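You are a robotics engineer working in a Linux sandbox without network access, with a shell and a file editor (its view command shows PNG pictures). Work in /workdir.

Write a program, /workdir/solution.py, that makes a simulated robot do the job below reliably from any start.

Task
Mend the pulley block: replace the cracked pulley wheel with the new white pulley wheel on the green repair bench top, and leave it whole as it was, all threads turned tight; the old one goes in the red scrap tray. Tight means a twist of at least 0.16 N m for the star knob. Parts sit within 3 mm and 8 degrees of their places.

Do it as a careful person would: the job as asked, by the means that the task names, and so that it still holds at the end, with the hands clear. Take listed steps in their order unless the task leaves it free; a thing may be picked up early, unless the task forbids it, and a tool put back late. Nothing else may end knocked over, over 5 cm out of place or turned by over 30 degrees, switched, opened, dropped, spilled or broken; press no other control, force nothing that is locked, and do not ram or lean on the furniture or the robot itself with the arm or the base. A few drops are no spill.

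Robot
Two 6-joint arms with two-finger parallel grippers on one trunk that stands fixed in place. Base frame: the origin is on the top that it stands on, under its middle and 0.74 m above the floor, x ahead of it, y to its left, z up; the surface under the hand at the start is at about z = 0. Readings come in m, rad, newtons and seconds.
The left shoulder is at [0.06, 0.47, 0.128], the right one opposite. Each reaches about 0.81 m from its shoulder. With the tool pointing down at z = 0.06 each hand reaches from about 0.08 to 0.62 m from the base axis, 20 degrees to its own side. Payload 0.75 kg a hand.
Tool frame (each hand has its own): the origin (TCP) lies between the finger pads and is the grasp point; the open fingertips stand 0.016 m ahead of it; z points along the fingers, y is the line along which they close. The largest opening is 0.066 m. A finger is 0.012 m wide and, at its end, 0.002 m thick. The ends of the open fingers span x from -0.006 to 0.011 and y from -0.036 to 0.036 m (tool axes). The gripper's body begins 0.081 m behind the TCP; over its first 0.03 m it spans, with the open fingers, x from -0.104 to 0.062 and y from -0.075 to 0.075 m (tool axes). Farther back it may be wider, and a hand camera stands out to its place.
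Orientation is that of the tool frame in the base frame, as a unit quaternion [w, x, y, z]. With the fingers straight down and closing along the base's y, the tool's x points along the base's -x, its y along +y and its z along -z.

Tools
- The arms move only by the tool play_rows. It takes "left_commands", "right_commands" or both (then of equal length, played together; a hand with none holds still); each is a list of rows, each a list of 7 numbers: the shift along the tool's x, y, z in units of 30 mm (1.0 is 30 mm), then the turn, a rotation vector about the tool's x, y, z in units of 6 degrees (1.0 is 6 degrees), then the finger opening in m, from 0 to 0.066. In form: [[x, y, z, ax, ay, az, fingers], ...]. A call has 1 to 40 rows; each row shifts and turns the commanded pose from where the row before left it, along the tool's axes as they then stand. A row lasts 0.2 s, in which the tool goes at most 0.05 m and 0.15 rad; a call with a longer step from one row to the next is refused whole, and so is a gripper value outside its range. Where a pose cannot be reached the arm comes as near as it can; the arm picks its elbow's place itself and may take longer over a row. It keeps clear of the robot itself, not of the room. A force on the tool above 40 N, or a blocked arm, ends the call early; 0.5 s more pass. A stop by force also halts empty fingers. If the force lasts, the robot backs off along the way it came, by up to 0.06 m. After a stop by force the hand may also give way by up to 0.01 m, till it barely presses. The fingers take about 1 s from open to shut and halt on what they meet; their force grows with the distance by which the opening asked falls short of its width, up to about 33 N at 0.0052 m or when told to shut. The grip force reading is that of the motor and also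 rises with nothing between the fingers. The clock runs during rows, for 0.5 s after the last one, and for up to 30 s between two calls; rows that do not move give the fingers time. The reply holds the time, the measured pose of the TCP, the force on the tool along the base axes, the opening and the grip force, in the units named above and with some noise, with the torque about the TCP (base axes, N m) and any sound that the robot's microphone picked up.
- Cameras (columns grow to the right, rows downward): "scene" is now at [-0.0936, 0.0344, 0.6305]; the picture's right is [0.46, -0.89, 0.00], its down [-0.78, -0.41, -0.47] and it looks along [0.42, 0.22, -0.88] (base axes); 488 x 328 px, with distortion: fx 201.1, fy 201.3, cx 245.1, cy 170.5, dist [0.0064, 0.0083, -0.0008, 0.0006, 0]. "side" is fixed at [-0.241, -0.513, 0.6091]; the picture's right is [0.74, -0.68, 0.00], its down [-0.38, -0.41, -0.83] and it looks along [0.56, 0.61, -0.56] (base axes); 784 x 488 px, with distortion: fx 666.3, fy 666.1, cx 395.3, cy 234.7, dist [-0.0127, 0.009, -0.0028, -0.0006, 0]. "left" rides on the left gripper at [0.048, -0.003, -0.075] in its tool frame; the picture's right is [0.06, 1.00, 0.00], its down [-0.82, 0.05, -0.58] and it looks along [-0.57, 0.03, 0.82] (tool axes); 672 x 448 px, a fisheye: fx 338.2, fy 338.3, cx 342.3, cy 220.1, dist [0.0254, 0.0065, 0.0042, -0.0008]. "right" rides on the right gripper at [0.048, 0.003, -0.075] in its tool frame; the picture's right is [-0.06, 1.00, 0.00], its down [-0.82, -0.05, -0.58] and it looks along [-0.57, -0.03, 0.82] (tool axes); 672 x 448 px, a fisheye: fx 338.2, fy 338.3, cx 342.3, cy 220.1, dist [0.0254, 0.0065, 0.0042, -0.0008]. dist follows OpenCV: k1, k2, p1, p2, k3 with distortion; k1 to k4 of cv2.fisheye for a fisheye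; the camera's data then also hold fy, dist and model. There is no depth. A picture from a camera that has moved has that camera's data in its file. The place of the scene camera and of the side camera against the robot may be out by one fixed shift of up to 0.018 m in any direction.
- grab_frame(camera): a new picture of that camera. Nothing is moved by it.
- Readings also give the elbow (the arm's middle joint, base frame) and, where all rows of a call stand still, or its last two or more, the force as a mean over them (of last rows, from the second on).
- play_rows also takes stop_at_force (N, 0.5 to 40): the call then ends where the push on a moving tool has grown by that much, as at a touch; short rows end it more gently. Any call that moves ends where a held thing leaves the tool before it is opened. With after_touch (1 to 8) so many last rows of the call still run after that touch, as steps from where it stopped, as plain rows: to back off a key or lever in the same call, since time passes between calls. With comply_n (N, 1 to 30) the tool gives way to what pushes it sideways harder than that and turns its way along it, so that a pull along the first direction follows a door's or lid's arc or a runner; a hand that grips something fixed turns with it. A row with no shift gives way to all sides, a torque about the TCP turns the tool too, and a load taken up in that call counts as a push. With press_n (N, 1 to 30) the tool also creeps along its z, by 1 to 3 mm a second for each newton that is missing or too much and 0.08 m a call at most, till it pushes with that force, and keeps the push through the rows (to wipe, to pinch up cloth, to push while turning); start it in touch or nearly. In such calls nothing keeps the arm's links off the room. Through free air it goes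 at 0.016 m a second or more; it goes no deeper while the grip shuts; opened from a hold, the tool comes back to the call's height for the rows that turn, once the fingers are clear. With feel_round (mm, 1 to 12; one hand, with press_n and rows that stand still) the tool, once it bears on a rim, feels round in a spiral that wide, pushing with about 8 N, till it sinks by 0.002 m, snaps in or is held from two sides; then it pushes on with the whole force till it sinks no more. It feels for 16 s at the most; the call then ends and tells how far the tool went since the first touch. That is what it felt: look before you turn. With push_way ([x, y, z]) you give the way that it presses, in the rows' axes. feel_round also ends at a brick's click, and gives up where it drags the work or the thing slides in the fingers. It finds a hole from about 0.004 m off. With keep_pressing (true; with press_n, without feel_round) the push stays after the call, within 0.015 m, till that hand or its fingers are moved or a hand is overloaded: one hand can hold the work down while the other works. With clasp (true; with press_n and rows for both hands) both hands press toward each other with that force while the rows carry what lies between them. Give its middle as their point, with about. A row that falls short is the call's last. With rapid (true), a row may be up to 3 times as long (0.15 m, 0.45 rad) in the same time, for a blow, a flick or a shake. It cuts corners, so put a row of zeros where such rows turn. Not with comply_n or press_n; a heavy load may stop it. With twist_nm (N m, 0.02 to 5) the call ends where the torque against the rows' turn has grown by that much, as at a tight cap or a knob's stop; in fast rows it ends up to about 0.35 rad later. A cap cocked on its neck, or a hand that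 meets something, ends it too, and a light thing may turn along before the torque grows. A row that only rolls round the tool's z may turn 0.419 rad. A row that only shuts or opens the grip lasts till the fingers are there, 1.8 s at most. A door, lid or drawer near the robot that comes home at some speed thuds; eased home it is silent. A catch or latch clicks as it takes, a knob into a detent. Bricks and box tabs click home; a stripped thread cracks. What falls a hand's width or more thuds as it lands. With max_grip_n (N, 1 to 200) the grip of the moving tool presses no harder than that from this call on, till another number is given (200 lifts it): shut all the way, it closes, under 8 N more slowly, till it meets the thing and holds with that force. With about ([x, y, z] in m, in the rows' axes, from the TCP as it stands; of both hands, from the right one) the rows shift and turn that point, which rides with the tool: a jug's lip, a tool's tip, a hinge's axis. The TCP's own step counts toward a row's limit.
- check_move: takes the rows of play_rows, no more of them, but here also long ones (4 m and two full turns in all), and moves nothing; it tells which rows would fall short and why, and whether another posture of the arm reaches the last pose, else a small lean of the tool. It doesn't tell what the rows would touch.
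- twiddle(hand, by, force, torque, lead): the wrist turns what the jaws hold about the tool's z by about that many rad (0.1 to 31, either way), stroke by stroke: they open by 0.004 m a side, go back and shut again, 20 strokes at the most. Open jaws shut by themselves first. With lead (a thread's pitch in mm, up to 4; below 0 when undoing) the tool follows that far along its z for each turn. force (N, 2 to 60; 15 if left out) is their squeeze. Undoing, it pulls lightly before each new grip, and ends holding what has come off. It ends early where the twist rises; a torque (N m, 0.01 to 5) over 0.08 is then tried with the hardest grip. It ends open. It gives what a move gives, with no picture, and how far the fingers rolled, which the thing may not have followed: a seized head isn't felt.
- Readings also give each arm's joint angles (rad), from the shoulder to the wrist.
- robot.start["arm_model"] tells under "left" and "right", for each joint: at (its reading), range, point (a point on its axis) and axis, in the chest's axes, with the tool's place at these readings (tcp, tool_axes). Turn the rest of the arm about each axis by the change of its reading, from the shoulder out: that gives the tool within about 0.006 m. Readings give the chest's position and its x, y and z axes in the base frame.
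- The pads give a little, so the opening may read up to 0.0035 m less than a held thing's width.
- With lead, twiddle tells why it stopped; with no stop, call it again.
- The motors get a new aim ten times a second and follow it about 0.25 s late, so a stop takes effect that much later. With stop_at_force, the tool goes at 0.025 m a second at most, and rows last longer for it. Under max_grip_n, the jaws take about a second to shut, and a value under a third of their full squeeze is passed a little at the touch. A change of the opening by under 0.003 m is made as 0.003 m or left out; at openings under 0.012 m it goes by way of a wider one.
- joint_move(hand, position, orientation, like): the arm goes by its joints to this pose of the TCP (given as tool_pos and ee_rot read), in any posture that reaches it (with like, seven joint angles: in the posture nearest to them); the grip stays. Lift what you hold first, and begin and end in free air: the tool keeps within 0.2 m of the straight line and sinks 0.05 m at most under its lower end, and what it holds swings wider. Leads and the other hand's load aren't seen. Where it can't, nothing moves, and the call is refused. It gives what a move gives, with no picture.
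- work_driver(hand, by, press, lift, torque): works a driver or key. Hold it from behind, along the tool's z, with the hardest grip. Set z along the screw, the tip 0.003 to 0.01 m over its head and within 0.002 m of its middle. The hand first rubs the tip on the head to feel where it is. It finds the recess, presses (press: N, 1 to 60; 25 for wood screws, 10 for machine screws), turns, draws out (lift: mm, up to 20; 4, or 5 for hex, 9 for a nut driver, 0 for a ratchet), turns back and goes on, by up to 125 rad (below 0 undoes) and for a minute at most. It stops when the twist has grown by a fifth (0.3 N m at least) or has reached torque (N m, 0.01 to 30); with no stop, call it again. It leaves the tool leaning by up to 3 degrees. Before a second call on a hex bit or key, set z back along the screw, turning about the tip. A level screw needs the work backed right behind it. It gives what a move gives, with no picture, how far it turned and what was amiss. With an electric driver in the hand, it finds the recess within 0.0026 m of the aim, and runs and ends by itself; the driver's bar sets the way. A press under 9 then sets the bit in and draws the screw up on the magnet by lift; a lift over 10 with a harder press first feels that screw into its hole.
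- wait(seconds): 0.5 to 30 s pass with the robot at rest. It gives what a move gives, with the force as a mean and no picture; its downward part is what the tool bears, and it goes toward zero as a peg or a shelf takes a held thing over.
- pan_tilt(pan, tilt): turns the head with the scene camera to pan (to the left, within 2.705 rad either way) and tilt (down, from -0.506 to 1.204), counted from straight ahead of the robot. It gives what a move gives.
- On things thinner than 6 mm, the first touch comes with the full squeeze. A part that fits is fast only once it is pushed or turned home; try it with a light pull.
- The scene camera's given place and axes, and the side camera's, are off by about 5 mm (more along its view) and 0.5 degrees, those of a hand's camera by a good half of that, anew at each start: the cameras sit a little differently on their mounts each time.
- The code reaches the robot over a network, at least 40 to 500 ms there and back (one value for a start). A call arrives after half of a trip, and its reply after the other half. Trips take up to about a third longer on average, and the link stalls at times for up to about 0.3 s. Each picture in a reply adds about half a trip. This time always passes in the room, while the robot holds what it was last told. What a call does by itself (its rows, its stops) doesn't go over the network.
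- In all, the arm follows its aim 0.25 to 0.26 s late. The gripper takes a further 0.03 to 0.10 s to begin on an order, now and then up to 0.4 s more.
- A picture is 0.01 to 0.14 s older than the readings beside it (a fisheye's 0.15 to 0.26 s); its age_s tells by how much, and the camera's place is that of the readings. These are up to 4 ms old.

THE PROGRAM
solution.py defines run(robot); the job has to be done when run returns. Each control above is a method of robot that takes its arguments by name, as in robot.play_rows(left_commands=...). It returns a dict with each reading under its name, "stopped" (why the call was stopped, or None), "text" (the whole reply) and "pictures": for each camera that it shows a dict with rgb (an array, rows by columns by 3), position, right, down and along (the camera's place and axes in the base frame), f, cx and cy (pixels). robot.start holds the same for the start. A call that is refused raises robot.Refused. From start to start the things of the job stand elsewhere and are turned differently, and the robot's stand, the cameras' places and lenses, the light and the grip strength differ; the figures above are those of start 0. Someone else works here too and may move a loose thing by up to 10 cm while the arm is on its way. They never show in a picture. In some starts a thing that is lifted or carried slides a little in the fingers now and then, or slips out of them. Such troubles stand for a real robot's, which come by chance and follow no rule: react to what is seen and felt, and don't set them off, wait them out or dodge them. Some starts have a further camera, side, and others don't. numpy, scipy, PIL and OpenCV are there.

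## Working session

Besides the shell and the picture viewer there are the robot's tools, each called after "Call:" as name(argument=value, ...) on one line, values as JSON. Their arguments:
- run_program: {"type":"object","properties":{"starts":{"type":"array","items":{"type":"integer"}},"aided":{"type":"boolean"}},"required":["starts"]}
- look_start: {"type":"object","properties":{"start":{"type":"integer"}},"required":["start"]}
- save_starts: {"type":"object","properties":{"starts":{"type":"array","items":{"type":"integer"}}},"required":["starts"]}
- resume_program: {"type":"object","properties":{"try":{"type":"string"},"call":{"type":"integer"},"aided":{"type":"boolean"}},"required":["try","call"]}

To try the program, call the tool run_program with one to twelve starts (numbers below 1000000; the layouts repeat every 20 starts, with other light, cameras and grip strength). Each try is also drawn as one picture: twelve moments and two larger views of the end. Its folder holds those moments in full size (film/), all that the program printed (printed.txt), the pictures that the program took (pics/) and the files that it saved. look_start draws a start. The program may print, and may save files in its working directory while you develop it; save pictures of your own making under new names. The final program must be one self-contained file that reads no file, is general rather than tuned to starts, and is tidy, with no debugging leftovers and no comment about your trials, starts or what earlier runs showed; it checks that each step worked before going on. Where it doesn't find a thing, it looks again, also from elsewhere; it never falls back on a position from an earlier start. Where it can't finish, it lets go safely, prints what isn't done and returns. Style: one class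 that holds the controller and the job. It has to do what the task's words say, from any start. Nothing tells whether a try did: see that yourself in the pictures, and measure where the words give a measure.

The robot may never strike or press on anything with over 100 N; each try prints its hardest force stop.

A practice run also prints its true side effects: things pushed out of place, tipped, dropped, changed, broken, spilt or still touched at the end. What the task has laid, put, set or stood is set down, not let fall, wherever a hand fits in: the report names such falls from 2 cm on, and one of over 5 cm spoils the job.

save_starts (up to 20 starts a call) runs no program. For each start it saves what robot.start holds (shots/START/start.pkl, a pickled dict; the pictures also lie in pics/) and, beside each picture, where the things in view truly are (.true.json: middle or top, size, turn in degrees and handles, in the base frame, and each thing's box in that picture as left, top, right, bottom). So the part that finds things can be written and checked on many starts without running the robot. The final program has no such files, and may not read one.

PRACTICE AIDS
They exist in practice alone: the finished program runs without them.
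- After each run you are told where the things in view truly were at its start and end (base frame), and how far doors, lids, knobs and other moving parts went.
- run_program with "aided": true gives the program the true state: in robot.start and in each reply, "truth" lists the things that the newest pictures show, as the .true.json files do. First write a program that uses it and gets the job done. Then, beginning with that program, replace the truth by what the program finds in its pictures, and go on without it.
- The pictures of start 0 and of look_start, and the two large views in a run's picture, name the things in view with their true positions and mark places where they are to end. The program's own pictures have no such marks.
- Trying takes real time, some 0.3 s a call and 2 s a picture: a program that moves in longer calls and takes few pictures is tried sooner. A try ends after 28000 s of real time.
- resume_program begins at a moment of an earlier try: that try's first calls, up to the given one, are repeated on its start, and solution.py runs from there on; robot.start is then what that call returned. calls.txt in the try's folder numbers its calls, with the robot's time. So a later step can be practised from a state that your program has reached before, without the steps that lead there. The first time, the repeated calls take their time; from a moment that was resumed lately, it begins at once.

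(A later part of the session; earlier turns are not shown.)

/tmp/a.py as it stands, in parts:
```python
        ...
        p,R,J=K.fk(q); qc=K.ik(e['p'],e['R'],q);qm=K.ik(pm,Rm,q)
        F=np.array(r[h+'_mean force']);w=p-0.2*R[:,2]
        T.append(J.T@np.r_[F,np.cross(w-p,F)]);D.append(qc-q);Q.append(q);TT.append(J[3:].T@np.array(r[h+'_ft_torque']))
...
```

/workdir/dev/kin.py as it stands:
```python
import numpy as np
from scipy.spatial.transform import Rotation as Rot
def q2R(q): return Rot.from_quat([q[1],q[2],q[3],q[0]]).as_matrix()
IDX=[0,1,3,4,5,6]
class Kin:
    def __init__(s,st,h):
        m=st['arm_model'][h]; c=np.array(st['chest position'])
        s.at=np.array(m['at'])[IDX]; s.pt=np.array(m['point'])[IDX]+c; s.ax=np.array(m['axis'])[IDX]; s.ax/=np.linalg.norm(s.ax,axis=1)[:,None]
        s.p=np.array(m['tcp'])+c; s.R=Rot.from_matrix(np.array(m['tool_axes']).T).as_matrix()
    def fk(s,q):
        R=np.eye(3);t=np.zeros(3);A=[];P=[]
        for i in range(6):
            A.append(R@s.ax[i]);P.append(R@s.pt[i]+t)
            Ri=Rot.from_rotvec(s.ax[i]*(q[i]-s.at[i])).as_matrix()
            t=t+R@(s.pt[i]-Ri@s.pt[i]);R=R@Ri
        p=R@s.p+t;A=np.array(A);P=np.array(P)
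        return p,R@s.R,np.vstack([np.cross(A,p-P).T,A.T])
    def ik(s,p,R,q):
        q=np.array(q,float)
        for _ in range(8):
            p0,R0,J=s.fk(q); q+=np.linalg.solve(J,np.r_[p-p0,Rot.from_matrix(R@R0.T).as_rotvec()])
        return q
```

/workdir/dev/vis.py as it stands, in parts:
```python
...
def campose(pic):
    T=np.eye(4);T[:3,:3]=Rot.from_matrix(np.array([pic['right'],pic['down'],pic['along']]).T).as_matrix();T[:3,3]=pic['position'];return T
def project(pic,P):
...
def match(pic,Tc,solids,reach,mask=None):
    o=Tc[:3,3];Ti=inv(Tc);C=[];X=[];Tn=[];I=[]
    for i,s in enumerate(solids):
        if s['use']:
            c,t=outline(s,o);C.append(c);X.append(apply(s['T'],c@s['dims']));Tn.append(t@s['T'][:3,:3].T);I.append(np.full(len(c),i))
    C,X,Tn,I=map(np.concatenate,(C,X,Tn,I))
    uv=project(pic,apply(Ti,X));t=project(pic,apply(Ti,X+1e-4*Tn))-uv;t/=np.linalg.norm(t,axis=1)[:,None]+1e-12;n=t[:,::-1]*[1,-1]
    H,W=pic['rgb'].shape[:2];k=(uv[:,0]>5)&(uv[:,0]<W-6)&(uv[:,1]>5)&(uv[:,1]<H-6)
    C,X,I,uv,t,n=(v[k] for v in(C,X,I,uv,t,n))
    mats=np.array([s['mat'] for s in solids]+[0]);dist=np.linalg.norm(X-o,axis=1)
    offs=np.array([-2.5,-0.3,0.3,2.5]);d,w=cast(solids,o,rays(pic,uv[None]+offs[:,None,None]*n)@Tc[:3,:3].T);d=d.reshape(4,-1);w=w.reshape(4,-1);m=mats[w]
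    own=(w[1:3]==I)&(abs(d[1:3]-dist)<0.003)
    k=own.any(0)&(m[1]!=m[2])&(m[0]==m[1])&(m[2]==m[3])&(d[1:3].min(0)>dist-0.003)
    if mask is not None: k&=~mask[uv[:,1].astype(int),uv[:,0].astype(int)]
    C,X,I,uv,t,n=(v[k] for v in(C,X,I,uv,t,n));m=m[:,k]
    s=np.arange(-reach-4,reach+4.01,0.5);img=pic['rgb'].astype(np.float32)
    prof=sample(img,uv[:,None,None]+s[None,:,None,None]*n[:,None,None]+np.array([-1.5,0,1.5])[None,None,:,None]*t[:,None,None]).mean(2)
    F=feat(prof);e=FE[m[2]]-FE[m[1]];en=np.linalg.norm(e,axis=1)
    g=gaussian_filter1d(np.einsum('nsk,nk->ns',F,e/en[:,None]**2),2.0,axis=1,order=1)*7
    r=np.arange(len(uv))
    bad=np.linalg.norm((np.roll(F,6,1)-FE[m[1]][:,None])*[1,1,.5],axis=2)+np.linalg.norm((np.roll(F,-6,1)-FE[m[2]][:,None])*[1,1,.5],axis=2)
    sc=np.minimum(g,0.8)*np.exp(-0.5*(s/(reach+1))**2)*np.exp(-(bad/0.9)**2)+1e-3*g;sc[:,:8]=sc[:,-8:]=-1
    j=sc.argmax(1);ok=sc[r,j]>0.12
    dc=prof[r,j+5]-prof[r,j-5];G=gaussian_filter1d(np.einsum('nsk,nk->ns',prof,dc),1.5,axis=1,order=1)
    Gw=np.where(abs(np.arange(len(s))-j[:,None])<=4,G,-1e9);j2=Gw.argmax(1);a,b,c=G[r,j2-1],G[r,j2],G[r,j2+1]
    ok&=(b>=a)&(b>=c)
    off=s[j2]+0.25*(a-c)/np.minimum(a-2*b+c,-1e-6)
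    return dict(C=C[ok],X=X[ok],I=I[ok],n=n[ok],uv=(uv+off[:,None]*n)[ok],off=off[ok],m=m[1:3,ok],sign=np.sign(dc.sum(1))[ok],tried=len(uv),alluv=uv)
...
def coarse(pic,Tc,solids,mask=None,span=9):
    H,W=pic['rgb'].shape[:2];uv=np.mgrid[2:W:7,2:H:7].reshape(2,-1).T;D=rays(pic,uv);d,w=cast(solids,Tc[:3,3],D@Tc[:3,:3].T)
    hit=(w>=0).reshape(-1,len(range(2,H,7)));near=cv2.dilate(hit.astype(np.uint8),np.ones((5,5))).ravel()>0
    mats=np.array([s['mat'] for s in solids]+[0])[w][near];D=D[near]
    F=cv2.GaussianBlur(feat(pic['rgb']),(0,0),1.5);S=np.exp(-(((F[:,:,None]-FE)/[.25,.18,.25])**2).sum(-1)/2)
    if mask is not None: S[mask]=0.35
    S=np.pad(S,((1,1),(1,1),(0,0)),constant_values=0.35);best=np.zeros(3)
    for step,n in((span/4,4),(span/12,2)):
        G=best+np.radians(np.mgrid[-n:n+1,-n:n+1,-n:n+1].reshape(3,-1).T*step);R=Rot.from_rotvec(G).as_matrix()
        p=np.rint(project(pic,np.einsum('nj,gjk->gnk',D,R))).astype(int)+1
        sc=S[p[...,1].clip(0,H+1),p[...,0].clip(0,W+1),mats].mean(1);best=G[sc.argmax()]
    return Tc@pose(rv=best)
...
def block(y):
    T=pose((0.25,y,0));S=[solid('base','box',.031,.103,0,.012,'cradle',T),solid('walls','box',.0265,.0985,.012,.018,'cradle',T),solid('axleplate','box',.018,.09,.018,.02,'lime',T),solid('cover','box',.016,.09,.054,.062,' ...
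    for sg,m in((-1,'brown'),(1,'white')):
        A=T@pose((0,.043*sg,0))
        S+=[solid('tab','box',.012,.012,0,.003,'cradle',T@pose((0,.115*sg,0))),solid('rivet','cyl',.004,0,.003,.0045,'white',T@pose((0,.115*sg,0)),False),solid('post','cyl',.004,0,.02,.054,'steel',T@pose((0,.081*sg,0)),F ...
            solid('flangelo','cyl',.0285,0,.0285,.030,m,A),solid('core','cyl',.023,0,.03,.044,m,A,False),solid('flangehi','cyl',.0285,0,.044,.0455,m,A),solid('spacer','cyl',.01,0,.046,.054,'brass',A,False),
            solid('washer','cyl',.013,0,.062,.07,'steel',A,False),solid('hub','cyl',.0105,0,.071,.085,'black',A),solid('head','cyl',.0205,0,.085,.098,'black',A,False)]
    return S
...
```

```bash
cd /workdir; sed -i "s/r\[h+'_mean force'\]/r.get(h+'_mean force',r[h+'_force'])/" /tmp/a.py; python3 /tmp/a.py
```

```text
0 left kp [-32.26 -85.53 -88.59  -5.62 -34.47  -1.66] zero [-0.72 -5.6   4.86  5.29 -2.38  0.13] sd [0.1  0.22 0.25 0.02 0.08 0.02]
      hi [ 1.8   2.04 10.78  0.    0.77 -0.49] [1.21 1.69 2.49 0.   1.9  0.87] big [-2.24  8.24  6.71  2.43  9.96  0.32]
      lo [ -3.55 -22.95  -3.91   0.    -4.48  -5.43] [0.9  5.99 3.05 0.   1.76 1.16] big [ -2.53 -12.47 -11.94   4.57  -2.07  -4.36]
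0 right kp [-27.07 -80.   -61.12  -0.31 -25.53  -0.64] zero [ -1.81  -4.92   4.53 -35.31  -3.1  -12.91] sd [0.11 0.31 0.31 0.03 0.08 0.02]
      hi [ 1.32  6.47 11.18  0.    0.44 -0.86] [1.25 2.75 3.4  0.   2.84 0.96] big [-0.52  7.41  3.33 88.96  0.36  3.4 ]
      lo [ -3.84 -25.97  -6.31   6.67  -5.59  -6.05] [0.49 2.22 5.   0.   2.3  0.96] big [ -2.44 -18.42  -8.01   0.     1.05  -3.59]
4 left kp [ -26.38  -78.9   -44.73 1055.67  -25.43   -3.44] zero [-0.18 -1.66  3.1   4.73 -0.04 -0.25] sd [0.1  0.31 0.34 0.02 0.1  0.02]
      hi [2.02 9.28 8.9  0.   2.57 1.3 ] [1.13 2.17 6.33 0.   2.73 1.22] big [-3.22  6.96  8.97  2.53  7.59  0.98]
      lo [ -2.63 -24.94  -8.55   0.    -4.44  -3.37] [0.46 3.87 3.88 0.   3.22 0.61] big [ -1.93 -13.14  -8.53   3.43   2.5   -4.39]
4 right kp [ -12.67  -89.23  -91.62 -819.07  -25.02   -0.3 ] zero [ -1.83  -3.37   0.46   6.67   0.5  -14.81] sd [0.1  0.26 0.34 0.02 0.11 0.02]
      hi [-0.1   3.99  5.18  0.    4.2  -0.1 ] [0.84 1.85 2.61 0.   2.64 0.74] big [0.52 3.12 3.51 6.65 5.15 4.71]
      lo [ -3.17 -20.1   -6.39   6.66  -2.11  -4.7 ] [0.95 1.03 3.21 0.   2.11 0.75] big [ -2.7  -16.56  -2.07   1.51   1.    -3.36]
8 left kp [-22.05 -85.02 -96.38   1.17 -40.35  -2.7 ] zero [-2.13 -5.53 -0.98  4.55 -0.89  0.93] sd [0.08 0.18 0.19 0.02 0.05 0.02]
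      hi [1.07 2.76 5.5  0.   1.94 2.42] [0.72 1.18 1.54 0.   0.67 0.68] big [-0.1   3.62  3.76  8.48  3.63  2.2 ]
      lo [ -5.4  -21.57  -9.14   0.    -3.33  -2.62] [0.8  1.32 1.83 0.   0.65 0.85] big [ -5.31  -9.12 -11.98   2.06  -2.58  -3.64]
8 right kp [-16.63  -0.06  -0.01 -47.28  -0.01  -3.46] zero [  19.47 8942.92 6721.5     2.68 2793.02 -102.91] sd [0.11 0.98 0.43 0.02 0.13 0.02]
      hi [  24.57  260.57 -465.14    0.    219.82 -100.  ] [   1.68 5286.33 4338.21    0.   3885.17    1.51] big [  10.21  225.75 -321.05   25.97  159.37 -113.06]
      lo [  18.63  214.74 -475.48    2.76  204.21 -105.68] [   1.26 1744.46 7465.83    0.   2302.39    1.29] big [   3.99  206.32 -468.1   -37.46  131.82 -115.37]
```

```bash
cd /workdir; cat > job.py <<'E'
"""Mends the pulley block: takes it apart, swaps the cracked wheel and builds it up again.

Lengths are in metres and angles in radians. The world frame is the block's own: its origin lies on the bench
under the block's middle, y runs along the block and z points up. Poses are 4x4 matrices.
"""
from types import SimpleNamespace

import cv2
import numpy as np
from numpy.linalg import inv, norm, solve
from scipy.ndimage import gaussian_filter1d
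from scipy.spatial.transform import Rotation

JOINTS = [0, 1, 3, 4, 5, 6]
OPEN = 0.066
TIP = 0.016
PAD_X = 0.004
AXLE_Y = 0.0431
AXLE_TOP = 0.082
COLOURS = dict(bench=(90, 130, 115), lime=(140, 165, 22), cradle=(58, 60, 70), black=(50, 52, 58),
               white=(200, 204, 204), brown=(130, 100, 45), brass=(130, 90, 25), steel=(140, 145, 145),
               red=(180, 50, 50))
MATERIALS = list(COLOURS)


def pose(shift=(0, 0, 0), turn=(0, 0, 0)):
    T = np.eye(4)
    T[:3, :3] = cv2.Rodrigues(np.array(turn, float))[0]
    T[:3, 3] = shift
    return T


def twist(T):
    return np.r_[T[:3, 3], Rotation.from_matrix(T[:3, :3]).as_rotvec()]


def apply(T, points):
    return points @ T[:3, :3].T + T[:3, 3]


def downward(place, yaw):
    """Pose of a tool that points straight down."""
    return pose(place, (0, 0, yaw)) @ np.diag([-1.0, 1, -1, 1])


def gap(A, B):
    """Shift and turn, along the world's axes, that take pose B to pose A."""
    return np.r_[A[:3, 3] - B[:3, 3], Rotation.from_matrix(A[:3, :3] @ B[:3, :3].T).as_rotvec()]


def jacobian(f, x, step=1e-6):
    r = f(x)
    return r, np.array([(f(x + e) - r) / step for e in np.eye(len(x)) * step]).T


def camera_pose(pic):
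    T = pose(pic['position'])
    T[:3, :3] = Rotation.from_matrix(np.array([pic['right'], pic['down'], pic['along']]).T).as_matrix()
    return T


def project(pic, P):
    """Pixels of points given in the camera's frame."""
    d = pic['dist']
    if pic['model'] == 'fisheye':
        r = np.hypot(P[..., 0], P[..., 1]) + 1e-12
        t = np.arctan2(r, P[..., 2])
        t2 = t * t
        s = t * (1 + t2 * (d[0] + t2 * (d[1] + t2 * (d[2] + t2 * d[3])))) / r
        x, y = P[..., 0] * s, P[..., 1] * s
    else:
        a, b = P[..., 0] / P[..., 2], P[..., 1] / P[..., 2]
        r2 = a * a + b * b
        s = 1 + r2 * (d[0] + r2 * (d[1] + r2 * d[4]))
        x = a * s + 2 * d[2] * a * b + d[3] * (r2 + 2 * a * a)
        y = b * s + d[2] * (r2 + 2 * b * b) + 2 * d[3] * a * b
    return np.stack([pic['f'] * x + pic['cx'], pic['fy'] * y + pic['cy']], -1)


def rays(pic, pixels):
    """Unit rays, in the camera's frame, through these pixels."""
    K = np.array([[pic['f'], 0, pic['cx']], [0, pic['fy'], pic['cy']], [0, 0, 1]])
    undo = cv2.fisheye.undistortPoints if pic['model'] == 'fisheye' else cv2.undistortPoints
    xy = undo(np.asarray(pixels, float).reshape(-1, 1, 2), K, np.array(pic['dist'], float)).reshape(-1, 2)
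    D = np.c_[xy, np.ones(len(xy))]
    return D / norm(D, axis=1)[:, None]


def sample(image, pixels):
    grid = pixels.reshape(len(pixels), -1, 2).astype(np.float32)
    values = cv2.remap(image, grid, None, cv2.INTER_LINEAR, borderMode=cv2.BORDER_REPLICATE)
    return values.reshape(*pixels.shape[:-1], -1)


def tint(rgb):
    """Colour as yellowness, greenness and log brightness."""
    rgb = np.asarray(rgb, np.float32)
    level = rgb.mean(-1) + 20
    return np.stack([(rgb[..., 1] - rgb[..., 2]) / level, (rgb[..., 1] - rgb[..., 0]) / level,
                     0.35 * np.log(level)], -1)


TINTS = tint(list(COLOURS.values()))


def solid(kind, a, b, z0, z1, material, at=(0, 0, 0), edges=True):
    """A box of half sides a and b, or a cylinder of radius a, from height z0 to z1."""
    return SimpleNamespace(kind=kind, a=a, b=b, z0=z0, z1=z1, material=MATERIALS.index(material), T=pose(at),
                           edges=edges)


def placed(T, solids):
    return [SimpleNamespace(**{**vars(s), 'T': T @ s.T}) for s in solids]


def wheel_shape(material):
    return [solid('cyl', 0.0292, 0, 0.0012, 0.0023, material), solid('cyl', 0.023, 0, 0.002, 0.016, material, edges=False),
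            solid('cyl', 0.0292, 0, 0.0158, 0.0168, material)]


SHAPES = dict(
    knob=[solid('cyl', 0.0105, 0, 0, 0.014, 'black', edges=False), solid('cyl', 0.0205, 0, 0.014, 0.027, 'black', edges=False)],
    washer=[solid('cyl', 0.013, 0, 0, 0.008, 'steel', edges=False)],
    cover=[solid('box', 0.016, 0.09, 0.0002, 0.008, 'lime')],
    spacer=[solid('cyl', 0.01, 0, 0, 0.008, 'brass', edges=False)],
    wheel=wheel_shape('white'), cracked=wheel_shape('brown'))
FIXTURE = [solid('box', 0.0302, 0.1022, 0, 0.0116, 'cradle'), solid('box', 0.0265, 0.0985, 0.0116, 0.018, 'cradle'),
           solid('box', 0.0179, 0.0899, 0.018, 0.0196, 'lime')]
for _end in (-1, 1):
    FIXTURE += [solid('box', 0.0112, 0.0093, 0, 0.0047, 'cradle', (0, 0.115 * _end, 0)),
                solid('cyl', 0.0045, 0, 0.0047, 0.006, 'white', (0, 0.115 * _end, 0), False),
                solid('cyl', 0.004, 0, 0.02, 0.054, 'steel', (0, 0.081 * _end, 0), False),
                solid('cyl', 0.01, 0, 0.02, 0.028, 'brass', (0, AXLE_Y * _end, 0), False),
                solid('cyl', 0.005, 0, 0.028, AXLE_TOP, 'steel', (0, AXLE_Y * _end, 0), False)]


def cast(solids, origin, D):
    """Distance to, and index of, the first solid on each ray; index -1 is the bench."""
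    with np.errstate(all='ignore'):
        best = np.where(D[:, 2] < 0, -origin[2] / D[:, 2], 9.0)
        who = np.full(len(D), -1)
        for i, s in enumerate(solids):
            o, d = (origin - s.T[:3, 3]) @ s.T[:3, :3], D @ s.T[:3, :3]
            slabs = [(2, s.z0, s.z1)] + ([(0, -s.a, s.a), (1, -s.b, s.b)] if s.kind == 'box' else [])
            near, far = -np.inf, np.inf
            for k, low, high in slabs:
                t0, t1 = (low - o[k]) / d[:, k], (high - o[k]) / d[:, k]
                near, far = np.maximum(near, np.minimum(t0, t1)), np.minimum(far, np.maximum(t0, t1))
            if s.kind != 'box':
                A, B = d[:, 0] ** 2 + d[:, 1] ** 2, d[:, :2] @ o[:2]
                root = np.sqrt(B * B - A * (o[:2] @ o[:2] - s.a ** 2))
                near, far = np.maximum(near, (-B - root) / A), np.minimum(far, (-B + root) / A)
            hit = (near < far) & (near > 0) & (near < best)
            best = np.where(hit, near, best)
            who[hit] = i
    return best, who


def outline(s, eye, step=0.002):
    """Points on a solid's edges as seen from the eye, and the edges' directions there."""
    lines, points, tangents = [], [], []
    if s.kind == 'box':
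        corners = np.array([(-1, -1), (1, -1), (1, 1), (-1, 1)]) * [s.a, s.b]
        lines = [((*corners[k - 1], z), (*corners[k], z)) for k in range(4) for z in (s.z0, s.z1)]
    else:
        angle = np.linspace(0, 2 * np.pi, max(24, int(6.28 * s.a / step)), endpoint=False)
        for z in (s.z0, s.z1):
            points.append(np.c_[s.a * np.cos(angle), s.a * np.sin(angle), np.full(len(angle), z)])
            tangents.append(np.c_[-np.sin(angle), np.cos(angle), 0 * angle])
        o = (eye - s.T[:3, 3]) @ s.T[:3, :3]
        corners = []
        if np.hypot(*o[:2]) > 1.3 * s.a:
            sides = np.arctan2(o[1], o[0]) + np.array([-1, 1]) * np.arccos(s.a / np.hypot(*o[:2]))
            corners = s.a * np.c_[np.cos(sides), np.sin(sides)]
    lines += [((*c, s.z0), (*c, s.z1)) for c in corners if s.z1 - s.z0 > 0.005]
    for start, end in np.array(lines):
        length = norm(end - start)
        along = np.linspace(0.002, length - 0.002, max(2, int(length / step)))[:, None]
        points.append(start + along * (end - start) / length)
        tangents.append(np.tile((end - start) / length, (len(along), 1)))
    return apply(s.T, np.vstack(points)), np.vstack(tangents) @ s.T[:3, :3].T


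def normals(pic, camera, points, tangents):
    """Pixels of edge points, and the edges' normals in the picture."""
    into = inv(camera)
    pixels = project(pic, apply(into, points))
    along = project(pic, apply(into, points + 1e-4 * tangents)) - pixels
    return pixels, along[:, ::-1] * [1, -1] / (norm(along, axis=1)[:, None] + 1e-12)


def profiles(pic, pixels, normal, offsets):
    """The picture's colours across edge points."""
    across = pixels[:, None, None] + offsets[None, :, None, None] * normal[:, None, None]
    along = np.array([-1.5, 0, 1.5])[None, None, :, None] * (normal[:, ::-1] * [1, -1])[:, None, None]
    return sample(pic['rgb'].astype(np.float32), across + along).mean(2)


def refine_edge(colours, offsets, index):
    """Offset of the steepest colour step near each index, and whether there is one."""
    row = np.arange(len(index))
    step = colours[row, index + 5] - colours[row, index - 5]
    slope = gaussian_filter1d(np.einsum('nsk,nk->ns', colours, step), 1.5, axis=1, order=1)
    peak = np.where(abs(np.arange(len(offsets)) - index[:, None]) <= 4, slope, -1e9).argmax(1)
    a, b, c = slope[row, peak - 1], slope[row, peak], slope[row, peak + 1]
    return offsets[peak] + 0.25 * (a - c) / np.minimum(a - 2 * b + c, -1e-6), (b >= a) & (b >= c)


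def match_edges(pic, camera, solids, wanted, reach, hidden):
    """Finds in the picture the visible edges of the solids with the wanted indices."""
    eye = camera[:3, 3]
    found = [(*outline(solids[i], eye), i) for i in wanted if solids[i].edges]
    points, tangents = np.vstack([f[0] for f in found]), np.vstack([f[1] for f in found])
    owner = np.concatenate([np.full(len(f[0]), f[2]) for f in found])
    pixels, normal = normals(pic, camera, points, tangents)
    keep = ((pixels > 5) & (pixels < np.array(hidden.shape[::-1]) - 6)).all(1)
    keep[keep] = ~hidden[pixels[keep, 1].astype(int), pixels[keep, 0].astype(int)]
    if keep.sum() < 8:
        return None
    points, owner, pixels, normal = points[keep], owner[keep], pixels[keep], normal[keep]
    beside = pixels + np.array([-2.5, -0.3, 0.3, 2.5])[:, None, None] * normal
    depth, who = (v.reshape(4, -1) for v in cast(solids, eye, rays(pic, beside) @ camera[:3, :3].T))
    material = np.array([s.material for s in solids] + [0])[who]
    distance = norm(points - eye, axis=1)
    keep = ((who[1:3] == owner) & (abs(depth[1:3] - distance) < 0.003)).any(0) & (depth[1:3].min(0) > distance - 0.003)
    keep &= (material[0] == material[1]) & (material[1] != material[2]) & (material[2] == material[3])
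    if keep.sum() < 8:
        return None
    points, pixels, normal = points[keep], pixels[keep], normal[keep]
    before, after = TINTS[material[1, keep]][:, None], TINTS[material[2, keep]][:, None]
    offsets = np.arange(-reach - 4, reach + 4.01, 0.5)
    colours = profiles(pic, pixels, normal, offsets)
    tints, step = tint(colours), after - before
    rise = 7 * gaussian_filter1d((tints * step).sum(2) / (step * step).sum(2), 2.0, axis=1, order=1)
    odd = sum(norm((np.roll(tints, k, 1) - t) * [1, 1, 0.5], axis=2) for k, t in ((6, before), (-6, after)))
    score = np.minimum(rise, 0.8) * np.exp(-0.5 * (offsets / (reach + 1)) ** 2 - (odd / 0.9) ** 2) + 1e-3 * rise
    score[:, :8] = score[:, -8:] = -1
    offset, good = refine_edge(colours, offsets, score.argmax(1))
    good &= score.max(1) > 0.12
    return SimpleNamespace(points=points[good], normal=normal[good], tried=len(points),
                           pixels=(pixels + offset[:, None] * normal)[good])


def misfit(pic, camera, points, edges):
    return ((project(pic, apply(inv(camera), points)) - edges.pixels) * edges.normal).sum(1)


def robust_step(residuals, x, prior, scale):
    """Gauss-Newton steps on edge residuals; gives the parameters, their information and the residuals."""
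    for _ in range(4):
        r, J = jacobian(residuals, x)
        weight = 1.3 / (1 + (r / scale) ** 2)
        information = J.T @ (J * weight[:, None])
        x = x - solve(information + prior, J.T @ (weight * r) + prior @ x)
    return x, information, residuals(x)


def finger_edges(width):
    """Points on the fingers' outline near the tips, and its directions, in the tool's frame."""
    points, tangents = [], []
    for s in (-1, 1):
        near, far = np.array([0.00948, s * width / 2, TIP]), np.array([-0.00086, s * width / 2, TIP])
        for start, way, sign, steps in ((near, (0.1728, 0.5245 * s, -1), s, np.linspace(0.003, 0.025, 12)),
                                        (near, far - near, -s, np.linspace(0.2, 0.8, 8)),
                                        (far, (-0.361, 0.0998 * s, -1), -s, np.linspace(0.003, 0.03, 12))):
            points.append(start + steps[:, None] * way)
            tangents.append(np.tile(sign * np.array(way) / norm(way), (len(steps), 1)))
    return np.vstack(points), np.vstack(tangents)


class Trouble(Exception):
    """A step that did not work."""


class PulleyMender:
    # Calibration of an arm: joint offsets, camera mount, and the base's shift and turn against the block.
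    SPREAD = np.array([0.03] * 6 + [0.003, 0.003, 0.005] + [0.004] * 3 + [0.03, 0.03, 0.004, 0.003, 0.003, 0.08])

    def __init__(self, robot):
        self.robot = robot
        self.arms = {name: self.make_arm(name) for name in ('left', 'right')}
        self.parts = {}
        self.note(robot.start)

    # ---- arms ----

    def make_arm(self, name):
        start = self.robot.start
        model, chest = start['arm_model'][name], np.array(start['chest position'])
        home = pose(model['tcp'] + chest)
        home[:3, :3] = Rotation.from_matrix(np.array(model['tool_axes']).T).as_matrix()
        axes = np.array(model['axis'])[JOINTS]
        tool = self.read_pose(start, name)
        return SimpleNamespace(
            name=name, side=1 if name == 'left' else -1, at=np.array(model['at'])[JOINTS], home=home,
            limits=np.array(model['range'])[JOINTS], axes=axes / norm(axes, axis=1)[:, None],
            pivots=np.array(model['point'])[JOINTS] + chest, command=tool, opening=OPEN, held=None,
            mount=inv(tool) @ camera_pose(start['pictures'][name]), base=np.eye(4), calibration=np.zeros(18),
            views=[], finger_views=[], lead=np.array([[-3.8, -22, -7, -3, -4, -4], [1.5, 4, 8, 5, 2, 1]]) * 1e-3)

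    @staticmethod
    def read_pose(reply, name):
        T = pose(reply[name + '_tool_pos'])
        T[:3, :3] = Rotation.from_quat(np.roll(reply[name + '_ee_rot'], -1)).as_matrix()
        return T

    def note(self, reply):
        """Takes in a reply's readings; the finely read tool position sharpens the coarsely read joints."""
        self.reply = reply
        for arm in self.arms.values():
            q = np.array(reply[arm.name + '_joint angles'])[JOINTS]
            T, J = self.forward(arm, q)
            weighted = J.T * np.array([1e8] * 3 + [2e6] * 3)
            arm.q = q + solve(weighted @ J + 1e7 * np.eye(6), weighted @ gap(self.read_pose(reply, arm.name), T))
            arm.width = reply[arm.name + '_width']
        return reply

    @staticmethod
    def forward(arm, q):
        """Tool pose and Jacobian in the base frame, as the motors read them."""
        T, axes, pivots = np.eye(4), [], []
        for axis, pivot, angle in zip(arm.axes, arm.pivots, q - arm.at):
            axes.append(T[:3, :3] @ axis)
            pivots.append(apply(T, pivot))
            turn = pose(turn=axis * angle)
            turn[:3, 3] = pivot - turn[:3, :3] @ pivot
            T = T @ turn
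        T = T @ arm.home
        return T, np.vstack([np.cross(axes, T[:3, 3] - pivots).T, np.transpose(axes)])

    def inverse(self, arm, T, q):
        """Joint readings for a tool pose in the base frame, or None if it is out of reach."""
        for _ in range(30):
            now, J = self.forward(arm, q)
            error = gap(T, now)
            if norm(error) < 1e-6:
                return q
            step = solve(J.T @ J + 1e-7 * np.eye(6), J.T @ error)
            q = np.clip(q + step * min(1, 0.4 / abs(step).max()), *arm.limits.T)
        return None

    @staticmethod
    def base(arm, calibration=None):
        c = arm.calibration if calibration is None else calibration
        return pose(c[12:15], c[15:18]) @ arm.base

    def tool(self, arm, q=None, calibration=None):
        """True pose of the tool in the world."""
        c = arm.calibration if calibration is None else calibration
        return self.base(arm, c) @ self.forward(arm, (arm.q if q is None else q) + c[:6])[0]

    @staticmethod
    def mount(arm, calibration=None):
        c = arm.calibration if calibration is None else calibration
        return arm.mount @ pose(c[6:9], c[9:12])

    def joints_for(self, arm, T, near=None):
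        offsets = arm.calibration[:6]
        q = self.inverse(arm, inv(self.base(arm)) @ T, (arm.q if near is None else near) + offsets)
        return None if q is None else q - offsets

    def play(self, arm, commands, still=2, **options):
        """Takes the commanded pose through these base-frame poses, one row each."""
        rows = []
        for T in commands:
            step = twist(inv(arm.command) @ T)
            rows.append([*(step[:3] / 0.03), *(np.degrees(step[3:]) / 6), arm.opening])
            arm.command = T
        rows += [[0] * 6 + [arm.opening]] * still
        for first in range(0, len(rows), 40):
            self.note(self.robot.play_rows(**{arm.name + '_commands': rows[first:first + 40]}, **options))
            if self.reply['stopped']:
                self.resync(arm)
                raise Trouble(f"the {arm.name} arm was stopped: {self.reply['stopped']}")

    def resync(self, arm):
        arm.command = self.forward(arm, arm.q + arm.lead.mean(0))[0]

    def move(self, arm, *goals, step=0.025, learn=True, still=2, **options):
        """Moves the true tool pose along straight lines, each joint's command leading it by its friction."""
        start, before, commands = self.tool(arm), arm.q, []
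        aim = self.inverse(arm, arm.command, arm.q)
        aim = arm.q if aim is None else aim
        q, anchor, way = arm.q, arm.q, np.zeros(6)
        for goal in goals:
            change = gap(goal, start)
            count = int(np.ceil(max(norm(change[:3]) / step, norm(change[3:]) / 0.11, 1e-6)))
            for share in np.arange(1, count + 1) / count:
                T = pose(turn=share * change[3:]) @ start
                T[:3, 3] = start[:3, 3] + share * change[:3]
                q = self.joints_for(arm, T, q)
                if q is None:
                    raise Trouble(f'a place is out of reach of the {arm.name} arm')
                moving = abs(q - anchor) > np.array([0.4, 1.5, 0.7, 1.5, 1.0, 1.5]) * 1e-3
                way = np.where(moving, np.sign(q - anchor), way)
                anchor = np.where(moving, q, anchor)
                aim = np.where(moving, q + np.where(way > 0, arm.lead[1], arm.lead[0]), aim)
                commands.append(self.forward(arm, aim)[0])
            start = goal
        self.play(arm, commands, still, **options)
        if learn:
            for j in np.flatnonzero(way):
                k = int(way[j] > 0)
                arm.lead[k, j] += 0.7 * np.clip(anchor[j] - arm.q[j], -0.006, 0.006)
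            arm.lead[1] = np.maximum(arm.lead[1], arm.lead[0] + 0.001)
        return gap(goals[-1], self.tool(arm))

    def settle(self, arm, goal, within=0.0004, tries=5):
        """Repeats a move until the tool stands at the goal."""
        for _ in range(tries):
            error = gap(goal, self.tool(arm))
            if norm(error[:2]) < within and abs(error[2]) < 3 * within and norm(error[3:]) < 20 * within:
                break
            self.move(arm, goal, still=1)
        return gap(goal, self.tool(arm))

    def grip(self, arm, opening, **options):
        arm.opening = opening
        self.play(arm, [], still=2, **options)
        return arm.width

    # ---- seeing ----

    def snap(self, arm):
        return self.robot.grab_frame(camera=arm.name)['pictures'][arm.name]

    def finger_mask(self, arm, pic):
        """The pixels that the fingers cover."""
        mask = np.zeros(pic['rgb'].shape[:2], np.uint8)
        for s in (-1, 1):
            rim = [(0.0181, 0.09, -0.034), (0.0138, 0.0131, -0.009), (0.0095, 0, TIP), (-0.0009, 0, TIP),
                   (-0.0189, 0.005, -0.034), (-0.04, 0.008, -0.08), (-0.04, 0.09, -0.08)]
            rim = np.array(rim) * [1, s, 1] + [0, s * arm.width / 2, 0]
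            rim = np.vstack([np.linspace(a, b, 8) for a, b in zip(rim, np.roll(rim, -1, 0))])
            cv2.fillPoly(mask, [project(pic, apply(inv(self.mount(arm)), rim)).astype(np.int32)], 1)
        return cv2.dilate(mask, np.ones((9, 9))) > 0

    def see_fingers(self, arm, pic):
        """Measures how the camera sits on the hand from the outline of the empty fingers."""
        points, tangents = finger_edges(arm.width)
        x, prior = arm.calibration[6:12], np.diag(self.SPREAD[6:12] ** -2)
        for reach in (25, 15, 10, 6, 4):
            pixels, normal = normals(pic, arm.mount @ pose(x[:3], x[3:]), points, tangents)
            offsets = np.arange(-reach - 4, reach + 4.01, 0.5)
            colours = profiles(pic, pixels, normal, offsets)
            rise = gaussian_filter1d(np.log(colours.mean(2) + 10), 2, axis=1, order=1) * np.exp(-(offsets / reach) ** 2)
            offset, good = refine_edge(colours, offsets, rise[:, 8:-8].argmax(1) + 8)
            edges = SimpleNamespace(pixels=(pixels + offset[:, None] * normal)[good], normal=normal[good])
            x, information, r = robust_step(
                lambda v: misfit(pic, arm.mount @ pose(v[:3], v[3:]), points[good], edges), x, prior, reach / 6)
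        if (abs(r) < 0.6).sum() > 0.7 * len(points):
            arm.finger_views.append((x, information))
            self.calibrate(arm)

    def solids(self):
        """The model of everything known, in the world."""
        solids = list(FIXTURE)
        for part in self.parts.values():
            solids += placed(self.where(part), SHAPES[part.kind])
        return solids

    def where(self, part):
        for arm in self.arms.values():
            if arm.held is part:
                return self.tool(arm) @ part.in_hand
        return part.T

    def block_solids(self):
        """The model, and the indices of the solids that stand in the block."""
        wanted, count = list(range(len(FIXTURE))), len(FIXTURE)
        for part in self.parts.values():
            size = len(SHAPES[part.kind])
            wanted += list(range(count, count + size)) if part.seated else []
            count += size
        return self.solids(), wanted

    @staticmethod
    def coarse_turn(pic, camera, solids, hidden, span=0.16):
        """Turns the camera so that the model's colours fall best on the picture's."""
        rows, columns = hidden.shape
        grid = np.mgrid[2:columns:7, 2:rows:7]
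        D = rays(pic, grid.reshape(2, -1).T)
        who = cast(solids, camera[:3, 3], D @ camera[:3, :3].T)[1]
        near = cv2.dilate((who >= 0).reshape(grid.shape[1:]).astype(np.uint8), np.ones((5, 5))).ravel() > 0
        material, D = np.array([s.material for s in solids] + [0])[who][near], D[near]
        tints = cv2.GaussianBlur(tint(pic['rgb']), (0, 0), 1.5)
        alike = np.exp(-0.5 * (((tints[:, :, None] - TINTS) / [0.25, 0.18, 0.25]) ** 2).sum(-1))
        alike[hidden] = 0.35
        alike = np.pad(alike, ((1, 1), (1, 1), (0, 0)), constant_values=0.35)
        best = np.zeros(3)
        for step, n in ((span / 4, 4), (span / 12, 2)):
            turns = best + np.mgrid[-n:n + 1, -n:n + 1, -n:n + 1].reshape(3, -1).T * step
            p = np.rint(project(pic, np.einsum('nj,gjk->gnk', D, Rotation.from_rotvec(turns).as_matrix()))).astype(int) + 1
            best = turns[alike[p[..., 1].clip(0, rows + 1), p[..., 0].clip(0, columns + 1), material].mean(1).argmax()]
        return camera @ pose(turn=best)

    def see_block(self, arm, pic):
        """Locates the hand's camera against the block and adds that view to the arm's calibration."""
        camera, hidden = self.tool(arm) @ self.mount(arm), self.finger_mask(arm, pic)
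        solids, wanted = self.block_solids()
        rough = len(arm.views) < 3
        if rough:
            camera = self.coarse_turn(pic, camera, solids, hidden)
        prior = np.diag(np.repeat([0.02, 0.1] if rough else [0.003, 0.015], 3) ** -2)
        x = np.zeros(6)
        for reach in (12, 8, 5, 3, 3) if rough else (6, 3, 3):
            edges = match_edges(pic, camera @ pose(x[:3], x[3:]), solids, wanted, reach, hidden)
            if edges is None or len(edges.points) < 40:
                return False
            x, information, r = robust_step(
                lambda v: misfit(pic, camera @ pose(v[:3], v[3:]), edges.points, edges), x, prior, 0.2 * reach)
        self.last_fit = (camera @ pose(x[:3], x[3:]), edges, r)
        if (abs(r) < 1).sum() < 0.6 * edges.tried:
            return False
        covariance = inv(information + 1e-2 * prior) + np.diag(np.repeat([0.0003, 0.002], 3) ** 2)
        arm.views.append((arm.q, camera @ pose(x[:3], x[3:]), np.linalg.cholesky(inv(covariance)).T))
        self.calibrate(arm)
        return True

    def calibrate(self, arm):
        def residuals(c):
            mount = self.mount(arm, c)
            return np.concatenate([root @ twist(inv(seen) @ self.tool(arm, q, c) @ mount)
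                                   for q, seen, root in arm.views] + [c / self.SPREAD])

        for _ in range(2):
            r, J = jacobian(residuals, arm.calibration)
            information, slope = J.T @ J, J.T @ r
            for x, finger_information in arm.finger_views[-3:]:
                information[6:12, 6:12] += finger_information
                slope[6:12] += finger_information @ (arm.calibration[6:12] - x)
            arm.calibration = arm.calibration - solve(information, slope)

    def add_part(self, name, kind, y, z):
        seat = pose((0, y, z))
        self.parts[name] = SimpleNamespace(name=name, kind=kind, seat=seat, T=seat, seated=True, in_hand=None)
E
cat > dev/dbg.py <<'E'
import sys,pickle,time,copy,numpy as np,cv2
sys.path[:0]=['/workdir','/workdir/dev']
from job import *
np.set_printoptions(precision=2,suppress=True,linewidth=200)
class Spy:
    """counts calls, keeps texts"""
    def __init__(s,robot,n=0): s.r=robot;s.n=n;s.start=robot.start;s.Refused=robot.Refused;s.truth=None;s.log=open('texts.txt','w')
    def __getattr__(s,k):
        f=getattr(s.r,k)
        def g(**a):
            s.n+=1;r=f(**a)
            if 'truth' in r: s.truth=r['truth']
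            t=[l for l in r['text'].split('\n') if not l.startswith(('left_','right_','chest','head','clock','taken','truth')) and 'joints allow' not in l]
            s.log.write(f"{s.n} {k} {({x:y for x,y in a.items() if 'commands' not in x})} t={r.get('clock')} stopped={r['stopped']} {t}\n");s.log.flush()
            return r
        return g
def state(j): return {k:v for k,v in vars(j).items() if k not in('robot',) and not callable(v)}
def draw(pic,Tc,solids,edges=None,z=2,box=None):
    im=cv2.resize(pic['rgb'][:,:,::-1],None,fx=z,fy=z,interpolation=cv2.INTER_CUBIC);o=Tc[:3,3]
    for s in solids:
        X,t=outline(s,o,0.001);dist=np.linalg.norm(X-o,axis=1);d,w=cast(solids,o,(X-o)/dist[:,None])
        for p in project(pic,apply(inv(Tc),X[d>dist-0.0005])): 
            u,v=np.rint((p+.5)*z-.5).astype(int)
            if 0<=u<im.shape[1] and 0<=v<im.shape[0]: im[v:v+1+(z>2),u:u+1+(z>2)]=(255,0,255)
    if edges is not None:
        for p in edges.pixels: cv2.circle(im,tuple(np.rint((p+.5)*z-.5).astype(int)),1,(0,255,255),-1)
    return im if box is None else im[box[1]*z:box[3]*z,box[0]*z:box[2]*z]
E
cat > solution.py <<'E'
import sys; sys.path[:0]=['/workdir','/workdir/dev']
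from dbg import *
def run(robot):
    robot=Spy(robot);j=PulleyMender(robot)
    yb=[t for t in robot.start['truth'] if t['name']=='axle plate'][0]['centre'][1]
    for a in j.arms.values(): a.base=pose((-.25,-yb,0)); j.see_fingers(a,robot.start['pictures'][a.name])
    for s,n in((-1,'A'),(1,'B')):
        j.add_part('wheel'+n,'cracked' if s<0 else 'wheel',s*AXLE_Y,.028);j.add_part('spacer'+n,'spacer',s*AXLE_Y,.046);j.add_part('washer'+n,'washer',s*AXLE_Y,.062);j.add_part('knob'+n,'knob',s*AXLE_Y,.071)
    j.add_part('cover','cover',0,.054)
    L,R=j.arms['left'],j.arms['right'];Y=-np.pi/2
    def look(a,tag,block=True):
        pic=j.snap(a);before=j.tool(a);ok=j.see_block(a,pic) if block else None
        print('look',robot.n,tag,ok,'change',gap(j.tool(a),before)*1e3,(len(j.last_fit[2]),j.last_fit[1].tried,round(np.median(abs(j.last_fit[2])),2)))
        pickle.dump(dict(pic=pic,state=state(j),tag=tag,arm=a.name,truth=robot.truth),open(f'look{robot.n:03d}.pkl','wb'))
        return pic
    def tr(n): print('   truth',[(t['centre'],t['yaw'],t['tilt']) for t in robot.truth if n in t['name']])
    j.move(R,downward((0,-.36,.22),np.pi/2))
    for p,y in(((0,.09,.17),Y),((-.08,0,.15),0),((0,.17,.07),Y),((0,.06,.15),Y),((.04,.09,.15),Y-.6),((0,.043,.14),Y)):
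        if p[2]<.1: j.move(L,downward((p[0],p[1],.15),y))
        print('err',j.move(L,downward(p,y))*1e3);pic=look(L,'cal')
        if p[2]<.1: j.see_fingers(L,pic);j.move(L,downward((p[0],p[1],.15),y))
    print(L.calibration*1e3)
    pickle.dump(state(j),open(f'state{robot.n:03d}.pkl','wb'))
    L.opening=.05
    for z in(.125,.097):
        G=downward((0,AXLE_Y,z),Y)
        for k in range(4): print('err',z,j.move(L,G,step=.01,still=1)*1e3,L.lead.ravel()*1e3)
        look(L,'knob');tr('knob')
    for k in range(5):
        j.note(robot.twiddle(hand='left',by=-6.28,force=15,lead=-1.5));print(j.reply['text'].split('head pan')[0][:0],L.width,twist(j.tool(L))[:3]*1e3,j.reply['left_force'],L.q,j.reply['clock']);look(L,'twiddled',False);tr('knob')
        print([l for l in j.reply['text'].split('\n') if not l.startswith(('left_','right_','chest','head','clock','truth'))])
        if j.reply['left_gripper_force']>4: break
    pickle.dump(state(j),open(f'state{robot.n:03d}.pkl','wb'))
E
```

```text
(no output)
```

Call:
run_program(starts=[0], aided=true)

```text
start 0: the program ran to its end; ended at 211 s after 35 calls; force stops 0; side effects: none; picture: runs/004_start0/film.png
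truly, at the start (base frame, m): white pulley wheel middle [0.25, 0.101, 0.037], turned -90.0 degrees; white pulley wheel middle [0.175, 0.279, 0.009], turned 71.0 degrees; cover plate middle [0.25, 0.058, 0.058], turned -90.0 degrees; thick washer middle [0.25, 0.101, 0.066], turned -90.0 degrees; thick washer middle [0.25, 0.015, 0.066], turned -90.0 degrees; star knob middle [0.25, 0.101, 0.084], turned -90.0 degrees; star knob middle [0.25, 0.015, 0.084], turned -90.0 degrees; cracked pulley wheel middle [0.25, 0.015, 0.037], turned -90.0 degrees; red scrap tray top [0.174, -0.145, 0.004], turned -79.0 degrees; axle plate middle [0.25, 0.058, 0.047], turned -90.0 degrees; pulley leaflet middle [0.513, -0.055, 0.133], turned -86.0 degrees; red scrap tray middle [0.174, -0.145, 0.016], turned -79.0 degrees; tap body middle [0.318, -0.312, 0.032], turned -90.0 degrees; valve stem middle [0.23, -0.287, 0.041], turned -90.0 degrees; valve stem middle [0.23, -0.332, 0.041], turned -90.0 degrees; black gasket middle [0.23, -0.374, 0.039], turned -90.0 degrees
truly, at the end (base frame, m): white pulley wheel middle [0.249, 0.101, 0.037], turned -90.0 degrees; white pulley wheel middle [0.175, 0.279, 0.009], turned 71.0 degrees; cover plate middle [0.25, 0.058, 0.058], turned -90.0 degrees; thick washer middle [0.249, 0.101, 0.066], turned -90.0 degrees; thick washer middle [0.25, 0.015, 0.066], turned -90.0 degrees; star knob middle [0.249, 0.101, 0.092], turned -95.0 degrees; star knob middle [0.25, 0.015, 0.084], turned -90.0 degrees; cracked pulley wheel middle [0.25, 0.015, 0.037], turned -90.0 degrees; red scrap tray top [0.174, -0.145, 0.004], turned -79.0 degrees; axle plate middle [0.249, 0.058, 0.047], turned -90.0 degrees; valve stem middle [0.23, -0.287,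 0.041], turned -90.0 degrees; valve stem middle [0.23, -0.332, 0.041], turned -90.0 degrees; black gasket middle [0.23, -0.374, 0.039], turned -90.0 degrees; tap body middle [0.318, -0.312, 0.032], turned -90.0 degrees; black gasket middle [0.23, -0.416, 0.039], turned -90.0 degrees; tap body middle [0.318, -0.392, 0.032], turned -90.0 degrees
.55  -0.25   1.51   5.75   4.67   4.11   1.72   3.33]
err 0.125 [ 0.25 -0.77  1.03 -4.99 -2.55 -0.57] [ -1.25 -12.49  -7.41   2.02  -2.57  -0.25   1.72   5.75   4.67   4.11   1.72   3.14]
look 20 knob True change [-0.1  -0.12 -0.09  0.54  0.1   0.  ] (308, 314, np.float64(0.18))
   truth [([0.25, 0.101, 0.084], -90.0, 0), ([0.25, 0.015, 0.084], -90.0, 0)]
err 0.097 [ 0.52  0.58 -1.22  2.98  1.98 -3.64] [ -1.25 -12.49  -7.41   2.02  -2.19  -0.25   1.72   7.66   4.87   4.11   1.72   3.14]
err 0.097 [ 0.66  0.62 -0.28  2.56  1.62 -3.44] [ -2.81 -12.49  -7.41   2.02  -2.19  -4.3    1.72   8.65   4.87   4.11   1.72   3.14]
err 0.097 [ 0.68  0.58  1.12 -3.25 -1.43  5.44] [ -4.35 -12.49  -5.95   2.02  -2.19  -2.09   1.72   8.65   4.87   4.11   0.63   3.14]
err 0.097 [-0.06  0.28  1.96 -1.28 -0.33 -0.39] [ -4.57 -15.21  -5.95   2.02   0.47  -2.09   1.72   8.65   4.04   4.11   1.47   2.55]
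look 25 knob True change [-0.11 -0.14  0.05  0.56 -0.14 -0.2 ] (253, 260, np.float64(0.12))
   truth [([0.25, 0.101, 0.084], -90.0, 0), ([0.25, 0.015, 0.084], -90.0, 0)]
 0.0538 [-0.08 43.29 96.76] [0.2, -0.5, 0.0] [ 1.1   0.27  1.67 -0.03  1.22  2.69] 70.9
look 27 twiddled None change [0. 0. 0. 0. 0. 0.] (253, 260, np.float64(0.12))
   truth [([0.25, 0.101, 0.086], -90.0, 0), ([0.25, 0.015, 0.084], -90.0, 0)]
['fingers rolled: -6.283', 'strokes: 4']
 0.0538 [-0.23 43.2  97.24] [0.2, -0.1, -0.6] [ 1.1   0.27  1.67 -0.03  1.22  2.68] 106.1
look 29 twiddled None change [0. 0. 0. 0. 0. 0.] (253, 260, np.float64(0.12))
   truth [([0.25, 0.101, 0.087], -91.0, 0), ([0.25, 0.015, 0.084], -90.0, 0)]
['fingers rolled: -6.283', 'strokes: 3']
 0.0538 [-0.3  43.44 98.23] [-1.4, 0.9, -0.6] [ 1.1   0.26  1.67 -0.03  1.22  2.65] 141.3
look 31 twiddled None change [0. 0. 0. 0. 0. 0.] (253, 260, np.float64(0.12))
   truth [([0.25, 0.101, 0.089], -93.0, 0), ([0.25, 0.015, 0.084], -90.0, 0)]
['fingers rolled: -6.283', 'strokes: 3']
 0.0538 [-0.32 43.19 99.29] [0.6, -1.5, -0.2] [ 1.1   0.26  1.66 -0.03  1.23  2.63] 175.9
look 33 twiddled None change [0. 0. 0. 0. 0. 0.] (253, 260, np.float64(0.12))
   truth [([0.25, 0.101, 0.09], -94.0, 0), ([0.25, 0.015, 0.084], -90.0, 0)]
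['fingers rolled: -6.283', 'strokes: 3']
 0.0538 [ -0.46  43.16 100.35] [-0.2, -0.5, 0.2] [ 1.1   0.26  1.66 -0.03  1.23  2.61] 210.6
look 35 twiddled None change [0. 0. 0. 0. 0. 0.] (253, 260, np.float64(0.12))
   truth [([0.249, 0.101, 0.092], -95.0, 0), ([0.25, 0.015, 0.084], -90.0, 0)]
['fingers rolled: -6.283', 'strokes: 3']
```

```bash
cd /workdir; head -32 runs/004_start0/printed.txt | cut -c1-190; tail -4 runs/004_start0/texts.txt
```

```text
err [ 0.21  0.09 -3.03  6.45 11.51  4.15]
look 3 cal True change [ -3.21  -1.89   1.42 -39.26   8.6  -16.14] (417, 444, np.float64(0.21))
err [-1.94 -0.78 -0.33  0.43  1.88 -1.55]
look 5 cal True change [ 3.42 -1.8   0.98  3.72  3.59 -2.66] (297, 299, np.float64(0.2))
err [-0.02 -1.09 -1.3   3.76  0.15 -6.19]
look 8 cal True change [-0.37 -0.18  0.1   2.73 -0.05 -0.38] (433, 472, np.float64(0.24))
err [ 0.32 -0.73  2.27 -1.96 -3.3  -0.45]
look 11 cal True change [-0.11 -0.11 -0.17 -0.47 -0.04  0.19] (361, 378, np.float64(0.16))
err [ 0.18 -1.52  1.07 -2.25 -5.06  3.49]
look 13 cal True change [-0.1   0.2   0.01  0.43 -0.56  0.35] (462, 506, np.float64(0.23))
err [ 0.03  0.24  1.67 -3.85 -1.59  6.5 ]
look 15 cal True change [-0.02 -0.12 -0.19  0.41  0.39  0.34] (314, 316, np.float64(0.18))
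[ -1.09  -9.9    4.24  25.68 -18.06 -29.25  -1.66   0.65  -1.47  -0.91   2.44  -3.85  -0.25   1.58  -1.03  -0.25   1.79   6.02]
err 0.125 [-0.65  1.13 -1.7   4.59  2.15 -3.76] [ -1.25 -11.12  -7.41   2.02  -0.55  -1.61   1.51   5.75   5.16   4.11   3.63   3.33]
err 0.125 [-0.34  0.49  0.09  3.12  1.57 -3.72] [ -1.25 -11.12  -7.41   2.02  -0.55  -4.07   1.51   5.75   4.67   4.11   3.63   3.33]
err 0.125 [ 0.17 -0.68  0.95 -4.54 -2.45  5.02] [ -1.25 -11.12  -7.41   2.02  -0.55  -0.25   1.51   5.75   4.67   4.11   1.72   3.33]
err 0.125 [ 0.25 -0.77  1.03 -4.99 -2.55 -0.57] [ -1.25 -12.49  -7.41   2.02  -2.57  -0.25   1.72   5.75   4.67   4.11   1.72   3.14]
look 20 knob True change [-0.1  -0.12 -0.09  0.54  0.1   0.  ] (308, 314, np.float64(0.18))
   truth [([0.25, 0.101, 0.084], -90.0, 0), ([0.25, 0.015, 0.084], -90.0, 0)]
err 0.097 [ 0.52  0.58 -1.22  2.98  1.98 -3.64] [ -1.25 -12.49  -7.41   2.02  -2.19  -0.25   1.72   7.66   4.87   4.11   1.72   3.14]
err 0.097 [ 0.66  0.62 -0.28  2.56  1.62 -3.44] [ -2.81 -12.49  -7.41   2.02  -2.19  -4.3    1.72   8.65   4.87   4.11   1.72   3.14]
err 0.097 [ 0.68  0.58  1.12 -3.25 -1.43  5.44] [ -4.35 -12.49  -5.95   2.02  -2.19  -2.09   1.72   8.65   4.87   4.11   0.63   3.14]
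err 0.097 [-0.06  0.28  1.96 -1.28 -0.33 -0.39] [ -4.57 -15.21  -5.95   2.02   0.47  -2.09   1.72   8.65   4.04   4.11   1.47   2.55]
look 25 knob True change [-0.11 -0.14  0.05  0.56 -0.14 -0.2 ] (253, 260, np.float64(0.12))
   truth [([0.25, 0.101, 0.084], -90.0, 0), ([0.25, 0.015, 0.084], -90.0, 0)]
 0.0538 [-0.08 43.29 96.76] [0.2, -0.5, 0.0] [ 1.1   0.27  1.67 -0.03  1.22  2.69] 70.9
look 27 twiddled None change [0. 0. 0. 0. 0. 0.] (253, 260, np.float64(0.12))
   truth [([0.25, 0.101, 0.086], -90.0, 0), ([0.25, 0.015, 0.084], -90.0, 0)]
['fingers rolled: -6.283', 'strokes: 4']
 0.0538 [-0.23 43.2  97.24] [0.2, -0.1, -0.6] [ 1.1   0.27  1.67 -0.03  1.22  2.68] 106.1
look 29 twiddled None change [0. 0. 0. 0. 0. 0.] (253, 260, np.float64(0.12))
   truth [([0.25, 0.101, 0.087], -91.0, 0), ([0.25, 0.015, 0.084], -90.0, 0)]
32 twiddle {'hand': 'left', 'by': -6.28, 'force': 15, 'lead': -1.5} t=175.9 stopped=None ['fingers rolled: -6.283', 'strokes: 3']
33 grab_frame {'camera': 'left'} t=None stopped=None []
34 twiddle {'hand': 'left', 'by': -6.28, 'force': 15, 'lead': -1.5} t=210.6 stopped=None ['fingers rolled: -6.283', 'strokes: 3']
35 grab_frame {'camera': 'left'} t=None stopped=None []
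```

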